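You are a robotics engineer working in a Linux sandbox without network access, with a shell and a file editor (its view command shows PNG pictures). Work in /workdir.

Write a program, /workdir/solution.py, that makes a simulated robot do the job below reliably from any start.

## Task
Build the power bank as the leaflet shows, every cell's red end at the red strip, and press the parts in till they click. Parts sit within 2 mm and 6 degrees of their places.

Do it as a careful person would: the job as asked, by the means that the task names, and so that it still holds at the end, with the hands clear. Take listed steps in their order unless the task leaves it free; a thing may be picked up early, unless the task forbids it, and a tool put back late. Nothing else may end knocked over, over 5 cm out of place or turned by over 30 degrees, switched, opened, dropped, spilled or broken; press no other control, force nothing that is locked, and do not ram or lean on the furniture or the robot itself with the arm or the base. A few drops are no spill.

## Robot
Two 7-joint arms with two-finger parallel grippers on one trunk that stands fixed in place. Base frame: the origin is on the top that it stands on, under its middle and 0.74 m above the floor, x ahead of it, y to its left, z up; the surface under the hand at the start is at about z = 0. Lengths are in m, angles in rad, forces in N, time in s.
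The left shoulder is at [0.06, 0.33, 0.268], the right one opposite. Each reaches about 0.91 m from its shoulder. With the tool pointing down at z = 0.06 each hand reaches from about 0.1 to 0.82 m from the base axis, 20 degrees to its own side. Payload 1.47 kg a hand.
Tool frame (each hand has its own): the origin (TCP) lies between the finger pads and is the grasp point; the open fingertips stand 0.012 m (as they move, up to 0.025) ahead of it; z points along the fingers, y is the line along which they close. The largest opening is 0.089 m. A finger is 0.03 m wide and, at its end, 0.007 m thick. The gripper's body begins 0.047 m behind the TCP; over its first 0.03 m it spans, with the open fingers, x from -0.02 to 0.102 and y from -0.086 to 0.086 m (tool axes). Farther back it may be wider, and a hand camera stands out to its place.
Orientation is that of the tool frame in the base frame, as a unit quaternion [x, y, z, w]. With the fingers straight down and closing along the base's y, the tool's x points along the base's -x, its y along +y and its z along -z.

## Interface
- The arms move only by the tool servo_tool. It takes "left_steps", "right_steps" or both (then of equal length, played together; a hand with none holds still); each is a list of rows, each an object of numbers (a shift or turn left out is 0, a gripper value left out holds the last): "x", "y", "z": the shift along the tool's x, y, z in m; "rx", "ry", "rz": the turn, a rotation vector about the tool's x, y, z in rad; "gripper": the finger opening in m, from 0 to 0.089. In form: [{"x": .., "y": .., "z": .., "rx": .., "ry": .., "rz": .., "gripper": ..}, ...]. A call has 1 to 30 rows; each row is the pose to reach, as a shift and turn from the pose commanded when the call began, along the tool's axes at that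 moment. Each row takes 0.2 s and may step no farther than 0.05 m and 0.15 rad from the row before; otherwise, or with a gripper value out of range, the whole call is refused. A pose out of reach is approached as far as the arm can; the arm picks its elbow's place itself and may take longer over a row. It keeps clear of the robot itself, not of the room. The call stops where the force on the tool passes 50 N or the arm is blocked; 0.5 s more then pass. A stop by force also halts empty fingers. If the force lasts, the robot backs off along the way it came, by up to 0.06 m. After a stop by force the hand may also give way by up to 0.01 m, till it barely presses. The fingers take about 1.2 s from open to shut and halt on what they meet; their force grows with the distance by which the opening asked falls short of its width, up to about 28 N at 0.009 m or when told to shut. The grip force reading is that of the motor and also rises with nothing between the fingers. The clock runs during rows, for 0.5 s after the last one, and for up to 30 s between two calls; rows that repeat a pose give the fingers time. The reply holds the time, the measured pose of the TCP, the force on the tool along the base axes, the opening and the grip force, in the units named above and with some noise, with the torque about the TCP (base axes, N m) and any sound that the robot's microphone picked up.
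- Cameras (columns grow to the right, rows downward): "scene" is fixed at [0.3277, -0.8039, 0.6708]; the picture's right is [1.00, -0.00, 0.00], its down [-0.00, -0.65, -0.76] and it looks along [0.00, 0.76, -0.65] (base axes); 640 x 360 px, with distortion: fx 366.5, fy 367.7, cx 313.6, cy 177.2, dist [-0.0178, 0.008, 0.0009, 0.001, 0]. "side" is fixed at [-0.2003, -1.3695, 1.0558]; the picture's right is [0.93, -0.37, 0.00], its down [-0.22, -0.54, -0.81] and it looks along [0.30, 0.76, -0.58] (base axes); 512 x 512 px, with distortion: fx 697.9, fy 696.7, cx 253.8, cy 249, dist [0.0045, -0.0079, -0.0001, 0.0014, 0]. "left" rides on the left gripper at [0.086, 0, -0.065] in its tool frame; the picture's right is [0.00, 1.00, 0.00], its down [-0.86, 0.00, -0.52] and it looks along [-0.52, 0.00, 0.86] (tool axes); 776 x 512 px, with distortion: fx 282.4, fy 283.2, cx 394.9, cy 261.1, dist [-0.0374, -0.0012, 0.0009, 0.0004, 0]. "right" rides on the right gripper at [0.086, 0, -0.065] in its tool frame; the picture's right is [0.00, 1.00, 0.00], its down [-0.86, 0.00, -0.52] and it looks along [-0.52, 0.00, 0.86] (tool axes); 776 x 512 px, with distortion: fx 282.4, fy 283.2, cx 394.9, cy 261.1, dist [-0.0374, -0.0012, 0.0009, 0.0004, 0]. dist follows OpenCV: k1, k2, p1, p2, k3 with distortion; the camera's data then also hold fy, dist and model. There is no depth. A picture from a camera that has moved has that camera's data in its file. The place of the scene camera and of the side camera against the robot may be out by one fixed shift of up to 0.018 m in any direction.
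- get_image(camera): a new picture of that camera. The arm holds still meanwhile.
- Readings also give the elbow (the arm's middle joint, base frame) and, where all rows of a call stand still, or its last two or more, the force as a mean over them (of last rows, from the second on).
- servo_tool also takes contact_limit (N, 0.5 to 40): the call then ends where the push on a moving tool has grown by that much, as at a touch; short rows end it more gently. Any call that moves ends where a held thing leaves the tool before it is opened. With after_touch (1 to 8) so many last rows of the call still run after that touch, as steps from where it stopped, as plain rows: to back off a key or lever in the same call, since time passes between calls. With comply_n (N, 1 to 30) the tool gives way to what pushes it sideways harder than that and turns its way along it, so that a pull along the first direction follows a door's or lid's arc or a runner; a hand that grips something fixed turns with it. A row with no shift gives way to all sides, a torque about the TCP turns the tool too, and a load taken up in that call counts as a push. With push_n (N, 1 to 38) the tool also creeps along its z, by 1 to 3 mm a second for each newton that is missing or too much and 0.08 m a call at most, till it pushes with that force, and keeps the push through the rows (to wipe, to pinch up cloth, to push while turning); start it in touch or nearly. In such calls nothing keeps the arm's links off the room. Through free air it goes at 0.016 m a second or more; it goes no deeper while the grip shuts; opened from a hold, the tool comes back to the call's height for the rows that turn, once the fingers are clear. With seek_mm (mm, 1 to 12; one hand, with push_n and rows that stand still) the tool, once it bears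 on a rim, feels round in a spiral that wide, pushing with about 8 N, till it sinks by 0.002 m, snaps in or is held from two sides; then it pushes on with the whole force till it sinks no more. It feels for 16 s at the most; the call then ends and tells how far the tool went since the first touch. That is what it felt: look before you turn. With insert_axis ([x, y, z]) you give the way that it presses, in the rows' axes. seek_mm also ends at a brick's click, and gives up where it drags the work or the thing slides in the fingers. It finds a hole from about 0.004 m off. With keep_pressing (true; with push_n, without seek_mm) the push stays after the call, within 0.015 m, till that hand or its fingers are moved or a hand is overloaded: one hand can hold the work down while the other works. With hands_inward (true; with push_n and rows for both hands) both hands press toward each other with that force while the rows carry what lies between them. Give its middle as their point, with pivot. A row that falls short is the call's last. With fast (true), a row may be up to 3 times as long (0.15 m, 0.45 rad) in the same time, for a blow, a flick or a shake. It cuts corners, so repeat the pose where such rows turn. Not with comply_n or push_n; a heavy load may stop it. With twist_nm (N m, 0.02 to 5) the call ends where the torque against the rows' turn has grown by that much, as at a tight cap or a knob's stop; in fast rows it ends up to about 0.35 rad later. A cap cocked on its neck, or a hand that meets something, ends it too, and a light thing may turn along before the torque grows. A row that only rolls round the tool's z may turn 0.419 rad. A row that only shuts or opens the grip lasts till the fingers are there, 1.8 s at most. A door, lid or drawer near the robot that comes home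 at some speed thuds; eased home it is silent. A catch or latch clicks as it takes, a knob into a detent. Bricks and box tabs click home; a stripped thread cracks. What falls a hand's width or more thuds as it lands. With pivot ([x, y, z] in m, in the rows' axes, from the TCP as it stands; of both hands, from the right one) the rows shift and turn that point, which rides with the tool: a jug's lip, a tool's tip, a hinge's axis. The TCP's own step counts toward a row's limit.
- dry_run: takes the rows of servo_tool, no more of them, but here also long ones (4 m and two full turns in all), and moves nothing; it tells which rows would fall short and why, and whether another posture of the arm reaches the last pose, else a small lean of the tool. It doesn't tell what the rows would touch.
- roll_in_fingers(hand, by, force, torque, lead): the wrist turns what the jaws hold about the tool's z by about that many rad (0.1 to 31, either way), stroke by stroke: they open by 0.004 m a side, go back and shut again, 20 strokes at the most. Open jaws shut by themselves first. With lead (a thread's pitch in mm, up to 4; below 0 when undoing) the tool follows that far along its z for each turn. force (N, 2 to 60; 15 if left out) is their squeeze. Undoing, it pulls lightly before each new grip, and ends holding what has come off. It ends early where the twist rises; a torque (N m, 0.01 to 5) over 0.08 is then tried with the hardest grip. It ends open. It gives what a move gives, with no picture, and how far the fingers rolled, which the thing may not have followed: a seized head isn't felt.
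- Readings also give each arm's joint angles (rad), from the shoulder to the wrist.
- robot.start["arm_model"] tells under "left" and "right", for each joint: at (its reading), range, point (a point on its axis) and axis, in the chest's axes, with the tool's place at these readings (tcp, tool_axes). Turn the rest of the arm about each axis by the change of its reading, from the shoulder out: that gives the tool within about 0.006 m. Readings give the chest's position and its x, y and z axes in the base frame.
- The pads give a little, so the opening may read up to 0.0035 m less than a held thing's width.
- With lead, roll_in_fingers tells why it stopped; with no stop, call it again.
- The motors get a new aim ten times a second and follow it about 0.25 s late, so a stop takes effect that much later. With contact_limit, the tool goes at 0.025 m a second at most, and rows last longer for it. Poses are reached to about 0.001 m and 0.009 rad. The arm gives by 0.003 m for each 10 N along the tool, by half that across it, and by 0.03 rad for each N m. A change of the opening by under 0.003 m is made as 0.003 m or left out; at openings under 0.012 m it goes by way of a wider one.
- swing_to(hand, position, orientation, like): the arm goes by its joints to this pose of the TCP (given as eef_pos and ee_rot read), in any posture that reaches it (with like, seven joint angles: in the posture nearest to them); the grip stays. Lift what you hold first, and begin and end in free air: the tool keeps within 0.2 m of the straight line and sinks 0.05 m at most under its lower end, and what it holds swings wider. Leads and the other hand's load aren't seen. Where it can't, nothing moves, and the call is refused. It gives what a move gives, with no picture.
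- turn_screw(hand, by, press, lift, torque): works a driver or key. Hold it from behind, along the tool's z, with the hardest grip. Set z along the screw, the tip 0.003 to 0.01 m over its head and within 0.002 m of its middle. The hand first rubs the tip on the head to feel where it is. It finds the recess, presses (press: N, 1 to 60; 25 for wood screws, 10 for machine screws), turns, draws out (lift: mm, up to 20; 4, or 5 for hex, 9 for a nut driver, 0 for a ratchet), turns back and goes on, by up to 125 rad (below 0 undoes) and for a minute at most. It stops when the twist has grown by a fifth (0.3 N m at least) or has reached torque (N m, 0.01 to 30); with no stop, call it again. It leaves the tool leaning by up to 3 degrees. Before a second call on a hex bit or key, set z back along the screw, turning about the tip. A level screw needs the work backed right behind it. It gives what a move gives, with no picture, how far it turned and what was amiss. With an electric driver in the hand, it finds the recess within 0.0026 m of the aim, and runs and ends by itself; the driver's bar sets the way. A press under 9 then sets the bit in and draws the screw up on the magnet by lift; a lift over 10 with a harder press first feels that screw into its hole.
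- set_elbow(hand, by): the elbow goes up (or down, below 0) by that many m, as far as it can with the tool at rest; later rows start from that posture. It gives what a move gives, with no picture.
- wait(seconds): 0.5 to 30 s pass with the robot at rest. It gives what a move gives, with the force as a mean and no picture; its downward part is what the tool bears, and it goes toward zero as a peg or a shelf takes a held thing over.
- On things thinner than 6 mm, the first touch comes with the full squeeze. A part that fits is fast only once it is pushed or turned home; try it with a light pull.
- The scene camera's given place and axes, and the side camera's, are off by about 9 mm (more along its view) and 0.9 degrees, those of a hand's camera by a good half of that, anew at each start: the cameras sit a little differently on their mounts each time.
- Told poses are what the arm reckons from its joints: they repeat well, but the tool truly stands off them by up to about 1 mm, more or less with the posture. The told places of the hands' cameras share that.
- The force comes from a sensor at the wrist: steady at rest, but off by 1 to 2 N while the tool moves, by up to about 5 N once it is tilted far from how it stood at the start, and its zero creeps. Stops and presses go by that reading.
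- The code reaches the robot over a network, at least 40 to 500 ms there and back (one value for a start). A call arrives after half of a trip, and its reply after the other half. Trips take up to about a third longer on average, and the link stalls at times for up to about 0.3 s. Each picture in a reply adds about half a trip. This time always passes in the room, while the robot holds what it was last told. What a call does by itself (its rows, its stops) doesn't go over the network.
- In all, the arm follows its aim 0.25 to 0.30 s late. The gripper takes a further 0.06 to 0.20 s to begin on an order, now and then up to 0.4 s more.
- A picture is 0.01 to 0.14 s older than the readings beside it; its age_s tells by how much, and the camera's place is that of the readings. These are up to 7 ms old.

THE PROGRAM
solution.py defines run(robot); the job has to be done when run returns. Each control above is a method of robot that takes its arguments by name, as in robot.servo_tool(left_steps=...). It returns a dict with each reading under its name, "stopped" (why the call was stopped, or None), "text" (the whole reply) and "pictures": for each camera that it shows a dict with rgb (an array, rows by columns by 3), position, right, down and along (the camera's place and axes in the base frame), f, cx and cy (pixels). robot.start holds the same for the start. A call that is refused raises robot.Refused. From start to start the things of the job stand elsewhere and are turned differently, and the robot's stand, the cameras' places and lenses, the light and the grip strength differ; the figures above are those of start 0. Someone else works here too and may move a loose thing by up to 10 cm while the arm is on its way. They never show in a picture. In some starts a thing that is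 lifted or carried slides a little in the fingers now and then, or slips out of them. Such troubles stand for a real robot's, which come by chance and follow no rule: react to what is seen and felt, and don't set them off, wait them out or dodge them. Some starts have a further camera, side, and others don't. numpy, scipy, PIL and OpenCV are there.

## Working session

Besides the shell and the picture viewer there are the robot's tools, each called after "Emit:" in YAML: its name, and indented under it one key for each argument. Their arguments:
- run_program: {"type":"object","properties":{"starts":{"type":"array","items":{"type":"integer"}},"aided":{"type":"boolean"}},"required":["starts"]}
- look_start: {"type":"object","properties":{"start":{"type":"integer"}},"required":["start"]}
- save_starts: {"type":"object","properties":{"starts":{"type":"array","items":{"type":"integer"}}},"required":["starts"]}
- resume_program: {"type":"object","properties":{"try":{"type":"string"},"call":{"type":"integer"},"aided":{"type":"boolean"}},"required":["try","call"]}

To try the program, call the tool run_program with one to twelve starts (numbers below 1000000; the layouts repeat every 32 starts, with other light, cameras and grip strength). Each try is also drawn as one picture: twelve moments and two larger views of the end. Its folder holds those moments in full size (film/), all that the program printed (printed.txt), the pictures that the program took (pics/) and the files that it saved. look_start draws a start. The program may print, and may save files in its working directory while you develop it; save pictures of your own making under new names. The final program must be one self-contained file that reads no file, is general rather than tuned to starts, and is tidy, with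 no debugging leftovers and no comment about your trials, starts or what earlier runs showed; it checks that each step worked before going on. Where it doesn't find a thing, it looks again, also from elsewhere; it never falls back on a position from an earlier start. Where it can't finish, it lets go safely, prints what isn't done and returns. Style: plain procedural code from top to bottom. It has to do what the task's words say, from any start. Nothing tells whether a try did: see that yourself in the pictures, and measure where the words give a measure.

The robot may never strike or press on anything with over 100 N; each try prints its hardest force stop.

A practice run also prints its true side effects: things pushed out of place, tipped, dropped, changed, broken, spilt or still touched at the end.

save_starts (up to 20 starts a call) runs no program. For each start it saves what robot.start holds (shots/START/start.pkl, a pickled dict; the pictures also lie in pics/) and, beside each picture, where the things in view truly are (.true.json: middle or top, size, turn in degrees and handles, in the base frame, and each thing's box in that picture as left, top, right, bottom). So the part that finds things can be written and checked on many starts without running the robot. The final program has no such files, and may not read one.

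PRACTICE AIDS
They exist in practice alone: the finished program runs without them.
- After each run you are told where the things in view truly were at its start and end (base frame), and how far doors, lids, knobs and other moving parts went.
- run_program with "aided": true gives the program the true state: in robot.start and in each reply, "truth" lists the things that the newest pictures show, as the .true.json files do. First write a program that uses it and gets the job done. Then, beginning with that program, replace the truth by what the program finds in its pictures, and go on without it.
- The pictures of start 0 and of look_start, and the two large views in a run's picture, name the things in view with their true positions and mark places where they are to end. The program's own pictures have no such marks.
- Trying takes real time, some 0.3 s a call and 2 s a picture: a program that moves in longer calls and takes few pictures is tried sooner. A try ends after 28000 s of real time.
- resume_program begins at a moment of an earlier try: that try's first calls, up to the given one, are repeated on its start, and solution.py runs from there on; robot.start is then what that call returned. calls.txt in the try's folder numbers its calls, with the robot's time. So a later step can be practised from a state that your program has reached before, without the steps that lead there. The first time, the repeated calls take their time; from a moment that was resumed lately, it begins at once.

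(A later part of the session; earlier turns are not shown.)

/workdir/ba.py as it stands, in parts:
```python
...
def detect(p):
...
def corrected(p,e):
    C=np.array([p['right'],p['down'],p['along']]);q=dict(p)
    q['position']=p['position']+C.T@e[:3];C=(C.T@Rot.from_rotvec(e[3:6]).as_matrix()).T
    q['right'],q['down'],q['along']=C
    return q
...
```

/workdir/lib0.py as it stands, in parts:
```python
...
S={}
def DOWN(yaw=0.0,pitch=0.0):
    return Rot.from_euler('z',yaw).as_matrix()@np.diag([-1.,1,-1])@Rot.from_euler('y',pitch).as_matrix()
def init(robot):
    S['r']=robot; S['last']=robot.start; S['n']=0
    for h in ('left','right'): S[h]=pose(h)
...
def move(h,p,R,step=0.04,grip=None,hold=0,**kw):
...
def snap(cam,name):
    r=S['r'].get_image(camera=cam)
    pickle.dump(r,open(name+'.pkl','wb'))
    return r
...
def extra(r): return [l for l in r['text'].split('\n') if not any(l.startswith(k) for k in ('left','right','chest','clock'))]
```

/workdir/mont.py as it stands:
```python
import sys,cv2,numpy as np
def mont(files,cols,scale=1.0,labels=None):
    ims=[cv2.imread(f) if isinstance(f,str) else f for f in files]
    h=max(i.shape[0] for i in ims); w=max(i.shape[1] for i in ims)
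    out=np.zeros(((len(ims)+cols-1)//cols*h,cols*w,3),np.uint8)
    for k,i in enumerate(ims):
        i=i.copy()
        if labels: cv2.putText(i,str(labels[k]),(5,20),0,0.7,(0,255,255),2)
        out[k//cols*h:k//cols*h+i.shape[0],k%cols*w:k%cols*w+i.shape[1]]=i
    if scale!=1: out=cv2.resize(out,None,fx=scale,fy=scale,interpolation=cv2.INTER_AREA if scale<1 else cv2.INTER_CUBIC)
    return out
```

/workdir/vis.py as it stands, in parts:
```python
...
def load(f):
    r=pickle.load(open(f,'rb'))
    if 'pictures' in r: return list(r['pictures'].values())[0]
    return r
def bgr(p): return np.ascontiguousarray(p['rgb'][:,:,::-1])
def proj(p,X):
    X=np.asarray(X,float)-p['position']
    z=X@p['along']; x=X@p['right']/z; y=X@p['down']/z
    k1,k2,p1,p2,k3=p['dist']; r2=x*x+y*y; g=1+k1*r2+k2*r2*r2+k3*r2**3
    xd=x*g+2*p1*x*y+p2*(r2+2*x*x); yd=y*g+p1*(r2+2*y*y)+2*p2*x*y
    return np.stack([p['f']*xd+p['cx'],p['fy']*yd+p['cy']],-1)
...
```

```bash
cd /workdir; python3 - <<'E'
import pickle,re
o=pickle.load(open('runs/007_start7/dry.pkl','rb'))
for i in range(0,len(o),5):
    print(o[i][:2],[ 'ok' if 'every' in q['text'] else re.sub(r'.*short: row ([\d, ]*) \(row \d: (.*?)(\(1 is.*?)?; short by ([\d.]*).*?rad(.{0,22}).*',r'\1|\2|\4|\5',q['text']).replace("the arm would meet the robot's body",'BODY').replace('at its end','').replace('; no clear posture rea','no') for _,_,_,q in o[i:i+5]])
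E
cat > ba2.py <<'E'
from ba import *
import glob,json,re
def loadpic(f):
    p=json.load(open(f[:-4]+'.json'));p={k:(np.array(v) if isinstance(v,list) else v) for k,v in p.items()};p['rgb']=cv2.imread(f)[:,:,::-1].copy();return p
if __name__=='__main__':
  F=sorted(glob.glob('runs/007_start7/pics/*_right.png'))[1:]
  D=[np.array(re.findall(r'\[([^\]]*)\]',l)[0].split(),float)/1000 for l in open('runs/007_start7/printed.txt') if 'cam-tcp' in l]
  fs,x7=pickle.load(open('ba7.pkl','rb'))
  P0=[loadpic(f) for f in F];O=[detect(corrected(p,x7[:6])) for p in P0];print([len(o) for o in O])
  X0=np.array([(-.0929+.0214*i,.022,.015) for i in range(8)]+[(-.0929+.0214*i,-.022,.015) for i in range(8)]+[(a*.06,b*.051,.013) for a in(-1,1) for b in (-1,1)])
  for use in (0,1):
    P=[dict(p,position=p['position']-use*d) for p,d in zip(P0,D)]
    def r(x,per=False):
        X=X0@Rot.from_euler('z',x[8]).as_matrix().T+[x[6],x[7],0];out=[]
        for n,(p,o) in enumerate(zip(P,O)):
            d=x[9+6*n:15+6*n]
            out.append(np.r_[(proj(corrected(p,x[:6]+d),X[list(o)])-np.array(list(o.values()))).ravel()/0.15,d[:3]/.0004,d[3:]/0.001])
        return out if per else np.concatenate(out)
    s=least_squares(r,np.r_[x7[:9],np.zeros(6*len(P))],loss='soft_l1',x_scale=1e-3);x=s.x;print(x[:9]*1000,s.cost)
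    for n,o in enumerate(r(x,True)): print(np.sqrt(np.mean(o[:-6]**2))*0.15,x[9+6*n:15+6*n]*1000)
E
python3 ba2.py
```

```text
(-3.0, 0.105) ['1, 2|joint 2, 4  |0.031|no', '2|BODY|0.048|no', 'ok', 'ok', 'ok']
(-3.0, 0.12) ['1, 2|joint 2, 4  |0.018|no', '2|joint 4  |0.012|; another posture of t', 'ok', 'ok', 'ok']
(-3.0, 0.14) ['2|joint 2, 4  |0.069|; another posture of t', 'ok', 'ok', 'ok', 'ok']
(-3.0, 0.16) ['2|joint 2, 4  |0.036|; another posture of t', 'ok', 'ok', 'ok', 'ok']
(-3.0, 0.18) ['ok', 'ok', 'ok', 'ok', 'ok']
(-3.0, 0.2) ['ok', 'ok', 'ok', 'ok', 'ok']
(-3.0, 0.22) ['ok', 'ok', 'ok', 'ok', 'ok']
(-2.3, 0.105) ['1, 2|joint 2, 4  |0.031|no', '1, 2|BODY|0.009|no', '1, 2|BODY|0.004|no', '2|BODY|0.055|no', '2|BODY|0.048|no']
(-2.3, 0.12) ['1, 2|joint 2, 4  |0.018|no', '2|BODY|0.067|no', '2|BODY|0.057|no', 'ok', 'ok']
(-2.3, 0.14) ['2|joint 2, 4  |0.069|; another posture of t', 'ok', 'ok', 'ok', 'ok']
(-2.3, 0.16) ['2|joint 2, 4  |0.036|; another posture of t', 'ok', 'ok', 'ok', 'ok']
(-2.3, 0.18) ['ok', 'ok', 'ok', 'ok', 'ok']
(-2.3, 0.2) ['ok', 'ok', 'ok', 'ok', 'ok']
(-2.3, 0.22) ['ok', 'ok', 'ok', 'ok', 'ok']
(-1.57, 0.105) ['1, 2|BODY|0.051|no', '1, 2|BODY|0.037|no', '1, 2|BODY|0.019|no', '1, 2|BODY|0.01|no', '2|BODY|0.048|no']
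(-1.57, 0.12) ['1, 2|BODY|0.037|no', '1, 2|BODY|0.021|no', '2|BODY|0.064|no', '2|BODY|0.051|no', 'ok']
(-1.57, 0.14) ['1, 2|BODY|0.018|no', '2|BODY|0.063|no', 'ok', 'ok', 'ok']
(-1.57, 0.16) ['2|joint 2, 4  |0.036|no', 'ok', 'ok', 'ok', 'ok']
(-1.57, 0.18) ['ok', 'ok', 'ok', 'ok', 'ok']
(-1.57, 0.2) ['ok', 'ok', 'ok', 'ok', 'ok']
(-1.57, 0.22) ['ok', 'ok', 'ok', 'ok', 'ok']
(-0.9, 0.105) ['1, 2|joint 2, 4  |0.031|no', '1, 2|BODY|0.015|no', '1, 2|BODY|0.009|no', '2|BODY|0.065|no', '2|BODY|0.048|no']
(-0.9, 0.12) ['1, 2|joint 2, 4  |0.018|no', '2|BODY|0.067|no', '2|BODY|0.058|no', 'ok', 'ok']
(-0.9, 0.14) ['2|joint 2, 4  |0.069|; another posture of t', 'ok', 'ok', 'ok', 'ok']
(-0.9, 0.16) ['2|joint 2, 4  |0.036|; another posture of t', 'ok', 'ok', 'ok', 'ok']
(-0.9, 0.18) ['ok', 'ok', 'ok', 'ok', 'ok']
(-0.9, 0.2) ['ok', 'ok', 'ok', 'ok', 'ok']
(-0.9, 0.22) ['ok', 'ok', 'ok', 'ok', 'ok']
[18, 15, 14, 17, 16, 11, 10]
[ -50.11   20.28    8.06    0.86  558.31 -929.03  313.96  -30.45 -489.41] 36.21896008086604
0.0727618291013102 [ 0.1  -0.18  0.15 -0.11 -0.54 -0.04]
0.09060219539706027 [-0.14 -0.    0.21  0.21  0.81  0.17]
0.11689923917960844 [-0.25 -0.04 -0.15  0.25 -0.17 -0.12]
0.09467101667818938 [ 0.17 -0.03 -0.14  0.82 -0.61 -0.38]
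0.10905094853839027 [ 0.24  0.19 -0.21 -0.72 -0.15  0.09]
0.10052623972951841 [-0.04 -0.12 -0.07  0.06  0.53  0.13]
0.08048004556986989 [-0.08  0.19  0.23 -0.51  0.21  0.14]
[ -48.36   18.04    6.89    0.9   532.04 -885.58  313.82  -29.18 -540.19] 36.21648734229456
0.07209962157583467 [ 0.13  0.11  0.08 -0.27 -0.55 -0.01]
0.08687646484985452 [0.04 0.04 0.04 0.1  1.03 0.27]
0.11691983058704869 [-0.41 -0.16 -0.07  0.36 -0.23 -0.16]
0.09400189390218479 [ 0.05  0.16 -0.11  0.69 -0.8  -0.46]
0.11055490917288964 [ 0.21  0.09  0.11 -0.65 -0.18  0.03]
0.10186039868172676 [-0.24 -0.2  -0.21  0.15  0.43  0.07]
0.08040606249011557 [ 0.1  -0.06  0.15 -0.37  0.43  0.23]
```

```bash
cd /workdir; cat > body.py <<'E'
import re
def row(h,p,R):
    p0,R0=S[h]
    return dict(zip(('x','y','z','rx','ry','rz'),map(float,np.r_[R0.T@(np.array(p)-p0),Rot.from_matrix(R0.T@R).as_rotvec()])))
def brief(q):
    return 'ok' if 'every' in q['text'] else re.sub(r'.*short: row ([\d, ]*) \(row \d: (.*?)(\(1 is.*?)?; short by ([\d.]*).*?rad(.{0,22}).*',r'\1|\2|\4|\5',q['text']).replace("the arm would meet the robot's body",'BODY').replace('at its end','').replace('; no clear posture rea','no').replace('; another posture of t','alt')
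def swing(h,p,R,like):
    try:
        r=S['r'].swing_to(hand=h,position=list(map(float,p)),orientation=list(Rot.from_matrix(R).as_quat()),like=like);S['last']=r;S[h]=(np.array(p),R);print('swing',h,p,r[h+'_joint angles'],r[h+'_elbow'],extra(r))
    except S['r'].Refused as e: print('refused',e)
def run(robot):
    init(robot)
    np.set_printoptions(precision=3,suppress=True)
    swing('left',[0.2,0.6,0.3],DOWN(-0.5),[-1.1,-0.3,0,2.2,0,1.2,1.5])
    h='right'
    for g in (0.012,0.03):
      for rel in (-3.0,-2.3,-1.57):
        move(h,[0.40,-0.33,0.15],DOWN(rel),grip=g,hold=4)
        for r in (0.105,0.12,0.14):
            line=[]
            for t in (0,10,20,30):
                R=Rot.from_euler('y',np.radians(t)).as_matrix()@DOWN(rel)
                tip=np.array([0.06+r,-0.33,0.005]);P=tip-0.025*R[:,2]
                line.append(brief(robot.dry_run(right_steps=[row(h,P+[0,0,0.07],R),row(h,P,R)])))
            print(g,rel,r,line)
    move(h,[0.30,-0.33,0.15],DOWN(-1.57),grip=0.012,hold=4)
    swing(h,[0.24,-0.33,0.15],DOWN(-1.57),[0,-0.5,0,2.7,3.0,-0.9,1.5])
    for r in (0.105,0.12,0.13,0.14,0.16):
        R=DOWN(-1.57);P=np.array([0.06+r,-0.33,0.04])
        print(r,brief(robot.dry_run(right_steps=[row(h,P+[0,0,0.07],R),row(h,P,R)])))
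    move(h,[0.21,-0.33,0.08],DOWN(-1.57)); print(S['last']['right_joint angles'])
    robot.get_image(camera='scene')
    swing(h,[0.0,-0.62,0.25],DOWN(-3.1),[-1.7,-0.3,0,2.2,0,1.2,-1.5])
    h='left'
    swing(h,[0.33,0.0,0.2],DOWN(-2.8),[0.9,-0.3,0,2.2,0,1.2,1.5]); move(h,[0.33,-0.1,0.2],DOWN(-3.1),grip=0.012,hold=4)
    for yaw in (-3.1,-1.57,-4.7):
      move(h,[0.30,-0.15,0.2],DOWN(yaw))
      for r in (0.105,0.12,0.13,0.14):
        R=DOWN(yaw);P=np.array([0.06+r,-0.34,0.04])
        print(yaw,r,brief(robot.dry_run(left_steps=[row(h,P+[0,0,0.07],R),row(h,P,R)])))
      for P in ([0.12,0.01],[0.10,-0.06],[0.06,-0.13],[0.05,-0.19],[0.07,-0.21],[0.08,0.0]):
        P=np.r_[P,0.03];print(yaw,P,brief(robot.dry_run(left_steps=[row(h,P+[0,0,0.1],R),row(h,P,R)])))
    move(h,[0.25,0.0,0.2],DOWN(-3.1),grip=0.089);snap(h,'pole')
E
cat lib0.py body.py > solution.py
```

```text
(no output)
```

Emit:
run_program:
  starts: [8]

```text
start 8: the program ran to its end; ended at 64 s after 126 calls; force stops 0; side effects: none; picture: runs/008_start8/film.png
truly, at the start (base frame, m): red contact strip middle [0.429, 0.077, 0.013], turned -87.0 degrees; white contact strip middle [0.389, 0.075, 0.013], turned -87.0 degrees; orange port plate middle [0.217, -0.68, 0.014], turned -78.0 degrees; white torch lens middle [0.188, -0.579, 0.014], turned -78.0 degrees; purple key panel middle [0.199, -0.629, 0.014], turned -78.0 degrees; green round cell middle [0.283, 0.17, 0.013], turned -90.0 degrees; green round cell middle [0.375, 0.262, 0.009], turned 4.0 degrees; green round cell middle [0.268, 0.119, 0.014], turned -87.0 degrees; green round cell middle [0.27, 0.085, 0.014], turned -87.0 degrees; green round cell middle [0.272, 0.051, 0.014], turned 93.0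 degrees; green round cell middle [0.274, 0.017, 0.014], turned -87.0 degrees; green round cell middle [0.276, -0.017, 0.014], turned 93.0 degrees; green round cell middle [0.278, -0.051, 0.014], turned -87.0 degrees; blue socket board middle [0.166, -0.476, 0.02], turned -78.0 degrees; charge display middle [0.177, -0.53, 0.014], turned -78.0 degrees; yellow cell bar middle [0.249, -0.56, 0.016], turned -78.0 degrees
truly, at the end (base frame, m): red contact strip middle [0.429, 0.077, 0.013], turned -87.0 degrees; white contact strip middle [0.389, 0.075, 0.013], turned -87.0 degrees; orange port plate middle [0.217, -0.68, 0.014], turned -78.0 degrees; white torch lens middle [0.188, -0.579, 0.014], turned -78.0 degrees; purple key panel middle [0.199, -0.629, 0.014], turned -78.0 degrees; green round cell middle [0.283, 0.17, 0.013], turned -90.0 degrees; green round cell middle [0.375, 0.262, 0.009], turned 4.0 degrees; green round cell middle [0.268, 0.119, 0.014], turned -87.0 degrees; green round cell middle [0.27, 0.085, 0.014], turned -87.0 degrees; green round cell middle [0.272, 0.051, 0.014], turned 93.0 degrees; green round cell middle [0.274, 0.017, 0.014], turned -87.0 degrees; green round cell middle [0.276, -0.017, 0.014], turned 93.0 degrees; green round cell middle [0.278, -0.051, 0.014], turned -87.0 degrees; blue socket board middle [0.166, -0.476, 0.02], turned -78.0 degrees; charge display middle [0.177, -0.53, 0.014], turned -78.0 degrees; yellow cell bar middle [0.249, -0.56, 0.016], turned -78.0 degrees
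swing right [0.24, -0.33, 0.15] [0.211, -0.37, -0.164, 2.642, 3.067, -0.864, 1.677] [0.006, -0.35, 0.5599] []
0.105 1, 2|BODY|0.031|no
0.12 1, 2|BODY|0.015|no
0.13 2|BODY|0.072|no
0.14 2|BODY|0.013|no
0.16 ok
move right [ 0.21 -0.33  0.08] err [-0.1  0.1 -0.2] [0.003 0.    0.002] None pics [] 36.0
[0.208, -0.293, -0.164, 2.824, 3.061, -0.607, 1.686]
swing right [0.0, -0.62, 0.25] [-1.634, -0.63, -0.115, 2.529, -0.075, 1.241, -1.745] [0.0619, -0.199, 0.536] []
swing left [0.33, 0.0, 0.2] [0.852, -0.11, 0.035, 2.246, 0.002, 1.007, 1.229] [0.072, 0.3141, 0.5649] []
move left [ 0.33 -0.1   0.2 ] err [-0.3  0.1  0.1] [-0.004  0.004  0.004] None pics [] 47.0
move left [ 0.3  -0.15  0.2 ] err [-0.5 -0.3  0. ] [-0.002  0.002  0.006] None pics [] 48.1
-3.1 0.105 1, 2|the arm would meet the other arm|0.125|no
-3.1 0.12 1, 2|the arm would meet the other arm|0.112|no
-3.1 0.13 1, 2|the arm would meet the other arm|0.104|no
-3.1 0.14 1, 2|the arm would meet the other arm|0.095|no
-3.1 [0.12 0.01 0.03] ok
-3.1 [ 0.1  -0.06  0.03] ok
-3.1 [ 0.06 -0.13  0.03] ok
-3.1 [ 0.05 -0.19  0.03] 1, 2|the arm would meet the other arm|0.14|alt
-3.1 [ 0.07 -0.21  0.03] 1, 2|the arm would meet the other arm|0.129|no
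-3.1 [0.08 0.   0.03] ok
move left [ 0.3  -0.15  0.2 ] err [ 0.1  0.1 -0.5] [-0.     0.003  0.005] None pics [] 52.5
-1.57 0.105 1, 2|the arm would meet the other arm|0.126|no
-1.57 0.12 1, 2|the arm would meet the other arm|0.115|no
-1.57 0.13 1, 2|the arm would meet the other arm|0.105|no
-1.57 0.14 1, 2|the arm would meet the other arm|0.097|no
-1.57 [0.12 0.01 0.03] ok
-1.57 [ 0.1  -0.06  0.03] ok
-1.57 [ 0.06 -0.13  0.03] ok
-1.57 [ 0.05 -0.19  0.03] 1, 2|the arm would meet the other arm|0.129|alt
-1.57 [ 0.07 -0.21  0.03] 1, 2|the arm would meet the other arm|0.125|no
-1.57 [0.08 0.   0.03] 2|BODY|0.033|no
move left [ 0.3  -0.15  0.2 ] err [ 0.1  0.1 -0.2] [ 0.004 -0.004 -0.004] None pics [] 59.3
-4.7 0.105 1, 2|the arm would meet the other arm|0.137|no
-4.7 0.12 1, 2|the arm would meet the other arm|0.121|no
-4.7 0.13 1, 2|the arm would meet the other arm|0.108|no
-4.7 0.14 1, 2|the arm would meet the other arm|0.097|no
-4.7 [0.12 0.01 0.03] ok
-4.7 [ 0.1  -0.06  0.03] ok
-4.7 [ 0.06 -0.13  0.03] ok
-4.7 [ 0.05 -0.19  0.03] 1, 2|the arm would meet the other arm|0.129|no
-4.7 [ 0.07 -0.21  0.03] 1, 2|the arm would meet the other arm|0.125|no
-4.7 [0.08 0.   0.03] 2|BODY|0.033|no
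move left [0.25 0.   0.2 ] err [-0.1  0.3 -0.1] [-0.004 -0.006  0.   ] None pics [] 64.1
```

```bash
cd /workdir; grep -v '^move' runs/008_start8/printed.txt | cut -c1-200 | head -38; python3 -c "
from vis import *
import glob
cv2.imwrite('v/a.jpg',mont([sorted(glob.glob('runs/008_start8/pics/*scene.png'))[-1],bgr(load('runs/008_start8/pole.pkl'))],2))"
```

```text
swing left [0.2, 0.6, 0.3] [-1.096, -0.604, 0.0, 2.374, 0.002, 1.37, 1.543] [0.0038, 0.221, 0.5391] []
[]
0.012 -3.0 0.105 ['1, 2|joint 2, 7  |0.223|no', '1, 2|joint 2, 7  |0.221|no', '1, 2|joint 2, 7  |0.219|alt', '1, 2|joint 2, 7  |0.218|alt']
0.012 -3.0 0.12 ['1, 2|joint 2, 7  |0.215|no', '1, 2|joint 2, 7  |0.214|alt', '1, 2|joint 2, 7  |0.213|alt', '1, 2|joint 2, 7  |0.212|alt']
0.012 -3.0 0.14 ['1, 2|joint 2, 7  |0.207|alt', '1, 2|joint 2, 7  |0.206|alt', '1, 2|joint 2, 7  |0.205|alt', '1, 2|joint 2, 7  |0.204|alt']
[]
0.012 -2.3 0.105 ['1, 2|joint 2, 7  |0.221|no', '1, 2|joint 2, 7  |0.219|no', '1, 2|joint 2, 7  |0.218|alt', '1, 2|joint 2, 7  |0.217|alt']
0.012 -2.3 0.12 ['1, 2|joint 2, 7  |0.214|no', '1, 2|joint 2, 7  |0.212|alt', '1, 2|joint 2, 7  |0.211|alt', '1, 2|joint 2, 7  |0.21|alt']
0.012 -2.3 0.14 ['1, 2|joint 2, 7  |0.205|alt', '1, 2|joint 2, 7  |0.204|alt', '1, 2|joint 2, 7  |0.203|alt', '1, 2|joint 2, 7  |0.203|alt']
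[]
0.012 -1.57 0.105 ['1, 2|joint 2, 7  |0.19|no', '1, 2|joint 2, 7  |0.188|no', '1, 2|joint 2, 7  |0.187|no', '1, 2|joint 2, 7  |0.186|alt']
0.012 -1.57 0.12 ['1, 2|joint 2, 7  |0.194|no', '1, 2|joint 2, 7  |0.192|no', '1, 2|joint 2, 7  |0.191|alt', '1, 2|joint 2, 7  |0.191|alt']
0.012 -1.57 0.14 ['1, 2|joint 2, 7  |0.186|no', '1, 2|joint 2, 7  |0.185|alt', '1, 2|joint 2, 7  |0.184|alt', '1, 2|joint 2, 7  |0.184|alt']
[]
0.03 -3.0 0.105 ['1, 2|joint 2, 7  |0.221|no', '1, 2|joint 2, 7  |0.219|no', '1, 2|joint 2, 7  |0.217|alt', '1, 2|joint 2, 7  |0.216|alt']
0.03 -3.0 0.12 ['1, 2|joint 2, 7  |0.213|no', '1, 2|joint 2, 7  |0.212|alt', '1, 2|joint 2, 7  |0.21|alt', '1, 2|joint 2, 7  |0.209|alt']
0.03 -3.0 0.14 ['1, 2|joint 2, 7  |0.205|alt', '1, 2|joint 2, 7  |0.203|alt', '1, 2|joint 2, 7  |0.202|alt', '1, 2|joint 2, 7  |0.202|alt']
[]
0.03 -2.3 0.105 ['1, 2|joint 2, 7  |0.219|no', '1, 2|joint 2, 7  |0.217|no', '1, 2|joint 2, 7  |0.216|alt', '1, 2|joint 2, 7  |0.215|alt']
0.03 -2.3 0.12 ['1, 2|joint 2, 7  |0.212|no', '1, 2|joint 2, 7  |0.21|alt', '1, 2|joint 2, 7  |0.209|alt', '1, 2|joint 2, 7  |0.208|alt']
0.03 -2.3 0.14 ['1, 2|joint 2, 7  |0.203|alt', '1, 2|joint 2, 7  |0.202|alt', '1, 2|joint 2, 7  |0.201|alt', '1, 2|joint 2, 7  |0.201|alt']
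[]
0.03 -1.57 0.105 ['1, 2|joint 2, 7  |0.189|no', '1, 2|joint 2, 7  |0.188|no', '1, 2|joint 2, 7  |0.186|no', '1, 2|joint 2, 7  |0.185|alt']
0.03 -1.57 0.12 ['1, 2|joint 2, 7  |0.193|no', '1, 2|joint 2, 7  |0.191|no', '1, 2|joint 2, 7  |0.19|no', '1, 2|joint 2, 7  |0.19|alt']
0.03 -1.57 0.14 ['1, 2|joint 2, 7  |0.194|no', '1, 2|joint 2, 7  |0.184|alt', '1, 2|joint 2, 7  |0.183|alt', '1, 2|joint 2, 7  |0.183|alt']
[]
swing right [0.24, -0.33, 0.15] [0.211, -0.37, -0.164, 2.642, 3.067, -0.864, 1.677] [0.006, -0.35, 0.5599] []
0.105 1, 2|BODY|0.031|no
0.12 1, 2|BODY|0.015|no
0.13 2|BODY|0.072|no
0.14 2|BODY|0.013|no
0.16 ok
[0.208, -0.293, -0.164, 2.824, 3.061, -0.607, 1.686]
swing right [0.0, -0.62, 0.25] [-1.634, -0.63, -0.115, 2.529, -0.075, 1.241, -1.745] [0.0619, -0.199, 0.536] []
swing left [0.33, 0.0, 0.2] [0.852, -0.11, 0.035, 2.246, 0.002, 1.007, 1.229] [0.072, 0.3141, 0.5649] []
-3.1 0.105 1, 2|the arm would meet the other arm|0.125|no
-3.1 0.12 1, 2|the arm would meet the other arm|0.112|no
-3.1 0.13 1, 2|the arm would meet the other arm|0.104|no
```

View /workdir/v/a.jpg

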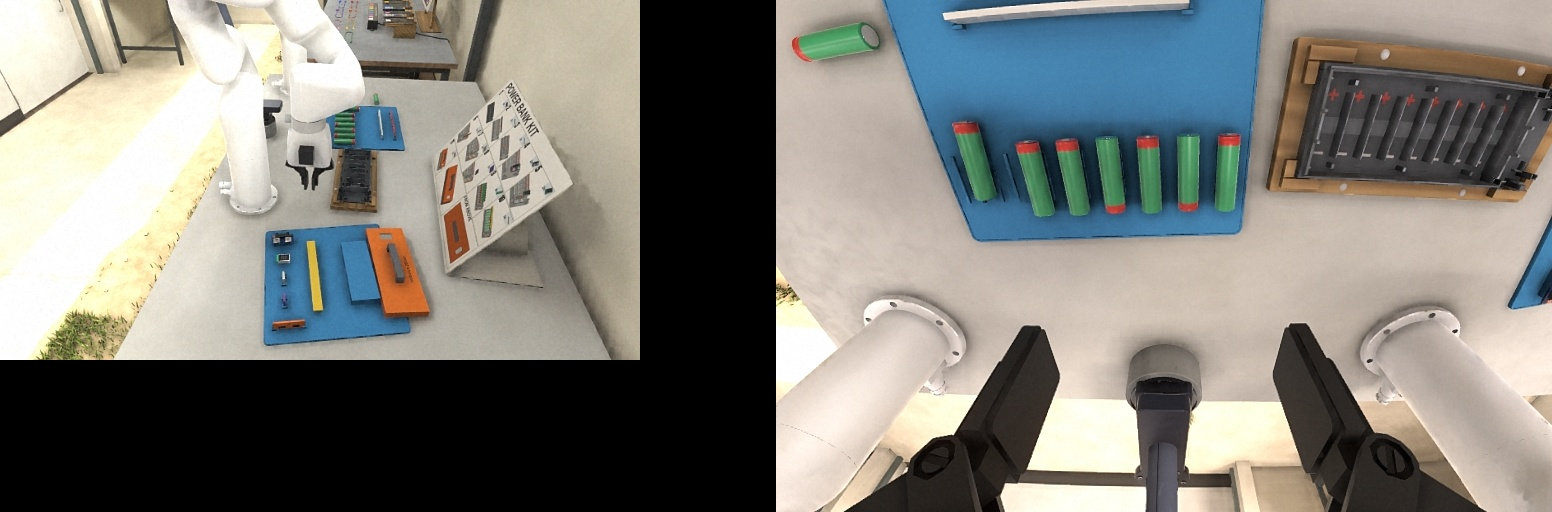

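```bash
cd /workdir && ls -la && cat lib0.py && cat vis.py && cat mont.py && cat ba.py && cat ba2.py
```

```text
total 80
drwxr-xr-x  7 agent agent 4096 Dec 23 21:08 .
drwxr-xr-x 22 root  root  4096 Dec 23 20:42 ..
-rw-r--r--  1 agent agent 3456 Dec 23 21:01 ba.py
-rw-r--r--  1 agent agent 1389 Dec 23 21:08 ba2.py
-rw-r--r--  1 agent agent 2185 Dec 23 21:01 ba7.pkl
-rw-r--r--  1 agent agent 2610 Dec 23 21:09 body.py
-rw-r--r--  1 agent agent 2095 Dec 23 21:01 geo.py
-rw-r--r--  1 agent agent  976 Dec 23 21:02 geo2.py
-rw-r--r--  1 agent agent 1367 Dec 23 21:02 geo3.py
-rw-r--r--  1 agent agent 1027 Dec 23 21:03 kin0.py
-rw-r--r--  1 agent agent 1963 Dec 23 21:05 lib0.py
-rw-r--r--  1 agent agent  606 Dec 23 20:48 mont.py
drwxr-xr-x  2 agent agent 4096 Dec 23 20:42 pics
drwxr-xr-x  8 agent agent 4096 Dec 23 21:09 runs
drwxr-xr-x 34 agent agent 4096 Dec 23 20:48 shots
-rw-r--r--  1 agent agent 4573 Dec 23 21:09 solution.py
drwxr-xr-x  3 agent agent 4096 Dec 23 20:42 start0
drwxr-xr-x  2 agent agent 4096 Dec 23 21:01 v
-rw-r--r--  1 agent agent 1454 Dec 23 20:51 vis.py
import numpy as np, cv2, pickle, time
from scipy.spatial.transform import Rotation as Rot
S={}
def DOWN(yaw=0.0,pitch=0.0):
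    return Rot.from_euler('z',yaw).as_matrix()@np.diag([-1.,1,-1])@Rot.from_euler('y',pitch).as_matrix()
def init(robot):
    S['r']=robot; S['last']=robot.start; S['n']=0
    for h in ('left','right'): S[h]=pose(h)
def pose(h):
    r=S['last']; return np.array(r[h+'_eef_pos']),Rot.from_quat(r[h+'_ee_rot']).as_matrix()
def rows_to(h,p,R,step=0.04,astep=0.14,grip=None,hold=0):
    p0,R0=S[h]
    d=R0.T@(np.array(p)-p0); w=Rot.from_matrix(R0.T@R).as_rotvec()
    n=max(1,int(np.ceil(max(np.linalg.norm(d)/step,np.linalg.norm(w)/astep))))
    rows=[]
    for k in list(range(1,n+1))+[n]*hold:
        r=dict(zip(('x','y','z','rx','ry','rz'),map(float,np.r_[d,w]*k/n)))
        if grip is not None: r['gripper']=grip
        rows.append(r)
    return rows
def move(h,p,R,step=0.04,grip=None,hold=0,**kw):
    rows=rows_to(h,p,R,step,grip=grip,hold=hold)
    r=S['r'].servo_tool(**{h+'_steps':rows},**kw)
    S['last']=r
    pm,Rm=pose(h)
    print('move',h,np.round(p,4),'err',np.round((pm-p)*1000,1),np.round(Rot.from_matrix(Rm@R.T).as_rotvec(),4),r['stopped'],'pics',list(r.get('pictures',{})),r['clock'])
    bad=r['stopped'] or np.linalg.norm(pm-p)>0.002 or np.linalg.norm(Rot.from_matrix(Rm@R.T).as_rotvec())>0.012
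    if bad: print(extra(r))
    S[h]=(np.array(p),R) if not bad else (pm,Rm)
    return r
def snap(cam,name):
    r=S['r'].get_image(camera=cam)
    pickle.dump(r,open(name+'.pkl','wb'))
    return r
a_=np.arcsin(0.517)
MC=np.array([[0,1,0],[-np.cos(a_),0,-np.sin(a_)],[-np.sin(a_),0,np.cos(a_)]])
def camtool(c):
    C=np.array([c['right'],c['down'],c['along']]); R=C.T@MC
    return c['position']-R@[0.0863,0,-0.065],R
def wait(t=0.5):
    S['last']=S['r'].wait(seconds=t); return S['last']
def extra(r): return [l for l in r['text'].split('\n') if not any(l.startswith(k) for k in ('left','right','chest','clock'))]
import numpy as np, cv2, pickle
from mont import mont
def load(f):
    r=pickle.load(open(f,'rb'))
    if 'pictures' in r: return list(r['pictures'].values())[0]
    return r
def bgr(p): return np.ascontiguousarray(p['rgb'][:,:,::-1])
def proj(p,X):
    X=np.asarray(X,float)-p['position']
    z=X@p['along']; x=X@p['right']/z; y=X@p['down']/z
    k1,k2,p1,p2,k3=p['dist']; r2=x*x+y*y; g=1+k1*r2+k2*r2*r2+k3*r2**3
    xd=x*g+2*p1*x*y+p2*(r2+2*x*x); yd=y*g+p1*(r2+2*y*y)+2*p2*x*y
    return np.stack([p['f']*xd+p['cx'],p['fy']*yd+p['cy']],-1)
def ortho(p,c,yaw,w,h,z,res):
    a=(np.arange(int(w/res))+.5)*res-w/2; b=h/2-(np.arange(int(h/res))+.5)*res
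    A,B=np.meshgrid(a,b); cs,sn=np.cos(yaw),np.sin(yaw)
    X=np.stack([c[0]+cs*A-sn*B,c[1]+sn*A+cs*B,A*0+z],-1)
    u=proj(p,X).astype(np.float32)
    return cv2.remap(bgr(p),u[...,0],u[...,1],cv2.INTER_CUBIC)
def ray(p,uv):
    uv=np.asarray(uv,float).reshape(-1,1,2)
    K=np.array([[p['f'],0,p['cx']],[0,p['fy'],p['cy']],[0,0,1]])
    n=cv2.undistortPointsIter(uv,K,np.array(p['dist'],float),None,None,(3,50,1e-9)).reshape(-1,2)
    d=n[:,:1]*p['right']+n[:,1:]*p['down']+p['along']
    return d/np.linalg.norm(d,axis=1,keepdims=True)
def tri(obs):
    A=np.zeros((3,3));b=np.zeros(3)
    for p,uv in obs:
        d=ray(p,uv)[0];M=np.eye(3)-np.outer(d,d);A+=M;b+=M@p['position']
    return np.linalg.solve(A,b)
def onz(p,uv,z):
    d=ray(p,uv); return p['position']+d*((z-p['position'][2])/d[:,2:])
import sys,cv2,numpy as np
def mont(files,cols,scale=1.0,labels=None):
    ims=[cv2.imread(f) if isinstance(f,str) else f for f in files]
    h=max(i.shape[0] for i in ims); w=max(i.shape[1] for i in ims)
    out=np.zeros(((len(ims)+cols-1)//cols*h,cols*w,3),np.uint8)
    for k,i in enumerate(ims):
        i=i.copy()
        if labels: cv2.putText(i,str(labels[k]),(5,20),0,0.7,(0,255,255),2)
        out[k//cols*h:k//cols*h+i.shape[0],k%cols*w:k%cols*w+i.shape[1]]=i
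    if scale!=1: out=cv2.resize(out,None,fx=scale,fy=scale,interpolation=cv2.INTER_AREA if scale<1 else cv2.INTER_CUBIC)
    return out
from vis import *
from scipy.optimize import least_squares
from scipy.spatial.transform import Rotation as Rot
np.set_printoptions(precision=2,suppress=True,linewidth=200)
res=0.0003;W,H=0.30,0.16;c0=[0.325,-0.027]
def tmpl(kind):
    n=45;s=8;t=np.zeros((n*s,n*s),np.float32);a=(np.arange(n*s)+.5)/s*res-n*res/2
    A,B=np.meshgrid(a,a)
    if kind=='p': t=((abs(A)<.0041)&(abs(B)<.0011))|((abs(B)<.0041)&(abs(A)<.0011))
    if kind=='m': t=((abs(A)<.0041)&(abs(B)<.0011))
    if kind=='s': t=A*A+B*B<.0035**2
    t=cv2.resize(t.astype(np.float32),(n,n),interpolation=cv2.INTER_AREA)
    t=cv2.GaussianBlur(t,(0,0),1.0)
    return t[4:-4,4:-4] if kind!='m' else t[12:-12,4:-4]
pts=[('p',-0.0945+0.0215*i,0.022) for i in range(8)]+[('m',-0.0945+0.0215*i,-0.022) for i in range(8)]+[('s',a,b) for a in(-.06,.06) for b in (-.051,.051)]
def detect(p):
    o=ortho(p,c0,-np.pi/2,W,H,0.010,res).astype(np.float32)+8
    L=np.log(o)
    ch={'p':L[...,2]-L[...,1],'m':L.mean(2),'s':L[...,0]}
    M={}
    for k in ch:
        t=tmpl(k);m=cv2.matchTemplate(ch[k],t,cv2.TM_CCOEFF_NORMED)
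        M[k]=cv2.copyMakeBorder(np.nan_to_num(m),t.shape[0]//2,t.shape[0]//2,t.shape[1]//2,t.shape[1]//2,0)
    D={k:cv2.dilate(np.maximum(M[k],0)**3,np.ones((7,7))) for k in M}
    px=lambda a,b:(int((a+W/2)/res),int((H/2-b)/res))
    sc=0
    for k,a,b in pts:
        u,v=px(a,b); sc=sc+D[k][v-45:v+46,u-32:u+33+0]
    dv,du=np.unravel_index(sc.argmax(),sc.shape);dv-=45;du-=32
    out={}
    for i,(k,a,b) in enumerate(pts):
        u,v=px(a,b);u+=du;v+=dv;w=M[k][v-8:v+9,u-8:u+9];j,l=np.unravel_index(w.argmax(),w.shape);u+=l-8;v+=j-8;m=M[k]
        if m[v,u]<0.9: continue
        f=lambda a,b,c:0.5*(a-c)/(a-2*b+c)
        uu=u+f(*m[v,u-1:u+2]);vv=v+f(*m[v-1:v+2,u])
        A=(uu+.5)*res-W/2;B=H/2-(vv+.5)*res
        out[i]=proj(p,[c0[0]+B,c0[1]-A,0.010])
    return out
def corrected(p,e):
    C=np.array([p['right'],p['down'],p['along']]);q=dict(p)
    q['position']=p['position']+C.T@e[:3];C=(C.T@Rot.from_rotvec(e[3:6]).as_matrix()).T
    q['right'],q['down'],q['along']=C
    return q
if __name__=='__main__':
    fs=['runs/006_start7/y%d.pkl'%i for i in range(7)]+['runs/005_start7/t%d.pkl'%i for i in range(12)]+['runs/004_start7/%s.pkl'%i for i in ['a0','a1','a2','a3','a5','a6','l1']]
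    P=[load(f) for f in fs];O=[detect(p) for p in P];print([len(o) for o in O])
    def model(g):
        return np.array([(g[0]+g[1]*i,g[2],g[3]) for i in range(8)]+[(g[0]+g[1]*i,-g[2],g[3]) for i in range(8)]+[(g[4]+a*g[5],b*g[6],g[7]) for a in(-1,1) for b in (-1,1)])
    def world(x,X):
        return X@Rot.from_euler('z',x[2]).as_matrix().T+[x[0],x[1],0]
    def r(x,per=False):
        X=world(x[6:9],model(np.r_[x[9:13],0,x[13:16]]));out=[]
        for n,(p,o) in enumerate(zip(P,O)):
            if not o: continue
            d=x[16+6*n:22+6*n]
            out.append(np.r_[(proj(corrected(p,x[:6]+d),X[list(o)])-np.array(list(o.values()))).ravel()/0.15,d[:3]/(0.0002 if n<7 else .0004),d[3:]/0.001])
        return out if per else np.concatenate(out)
    x=np.r_[np.zeros(6),0.325,-0.027,-np.pi/2,-0.0945,0.0215,0.022,0.010,0.06,0.051,0.008,np.zeros(6*len(P))]
    s=least_squares(r,x,loss='soft_l1',x_scale=1e-3);x=s.x
    print(x[:16]*1000);print(np.sqrt(np.diag(np.linalg.pinv(s.jac.T@s.jac)))[:16]*1000)
    for n,o in enumerate(r(x,True)): print(fs[n][-7:],np.sqrt(np.mean(o[:-6]**2))*0.15,x[16+6*n:22+6*n]*1000)
    pickle.dump((fs,x),open('ba7.pkl','wb'))
from ba import *
import glob,json,re
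def loadpic(f):
    p=json.load(open(f[:-4]+'.json'));p={k:(np.array(v) if isinstance(v,list) else v) for k,v in p.items()};p['rgb']=cv2.imread(f)[:,:,::-1].copy();return p
if __name__=='__main__':
  F=sorted(glob.glob('runs/007_start7/pics/*_right.png'))[1:]
  D=[np.array(re.findall(r'\[([^\]]*)\]',l)[0].split(),float)/1000 for l in open('runs/007_start7/printed.txt') if 'cam-tcp' in l]
  fs,x7=pickle.load(open('ba7.pkl','rb'))
  P0=[loadpic(f) for f in F];O=[detect(corrected(p,x7[:6])) for p in P0];print([len(o) for o in O])
  X0=np.array([(-.0929+.0214*i,.022,.015) for i in range(8)]+[(-.0929+.0214*i,-.022,.015) for i in range(8)]+[(a*.06,b*.051,.013) for a in(-1,1) for b in (-1,1)])
  for use in (0,1):
    P=[dict(p,position=p['position']-use*d) for p,d in zip(P0,D)]
    def r(x,per=False):
        X=X0@Rot.from_euler('z',x[8]).as_matrix().T+[x[6],x[7],0];out=[]
        for n,(p,o) in enumerate(zip(P,O)):
            d=x[9+6*n:15+6*n]
            out.append(np.r_[(proj(corrected(p,x[:6]+d),X[list(o)])-np.array(list(o.values()))).ravel()/0.15,d[:3]/.0004,d[3:]/0.001])
        return out if per else np.concatenate(out)
    s=least_squares(r,np.r_[x7[:9],np.zeros(6*len(P))],loss='soft_l1',x_scale=1e-3);x=s.x;print(x[:9]*1000,s.cost)
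    for n,o in enumerate(r(x,True)): print(np.sqrt(np.mean(o[:-6]**2))*0.15,x[9+6*n:15+6*n]*1000)
```

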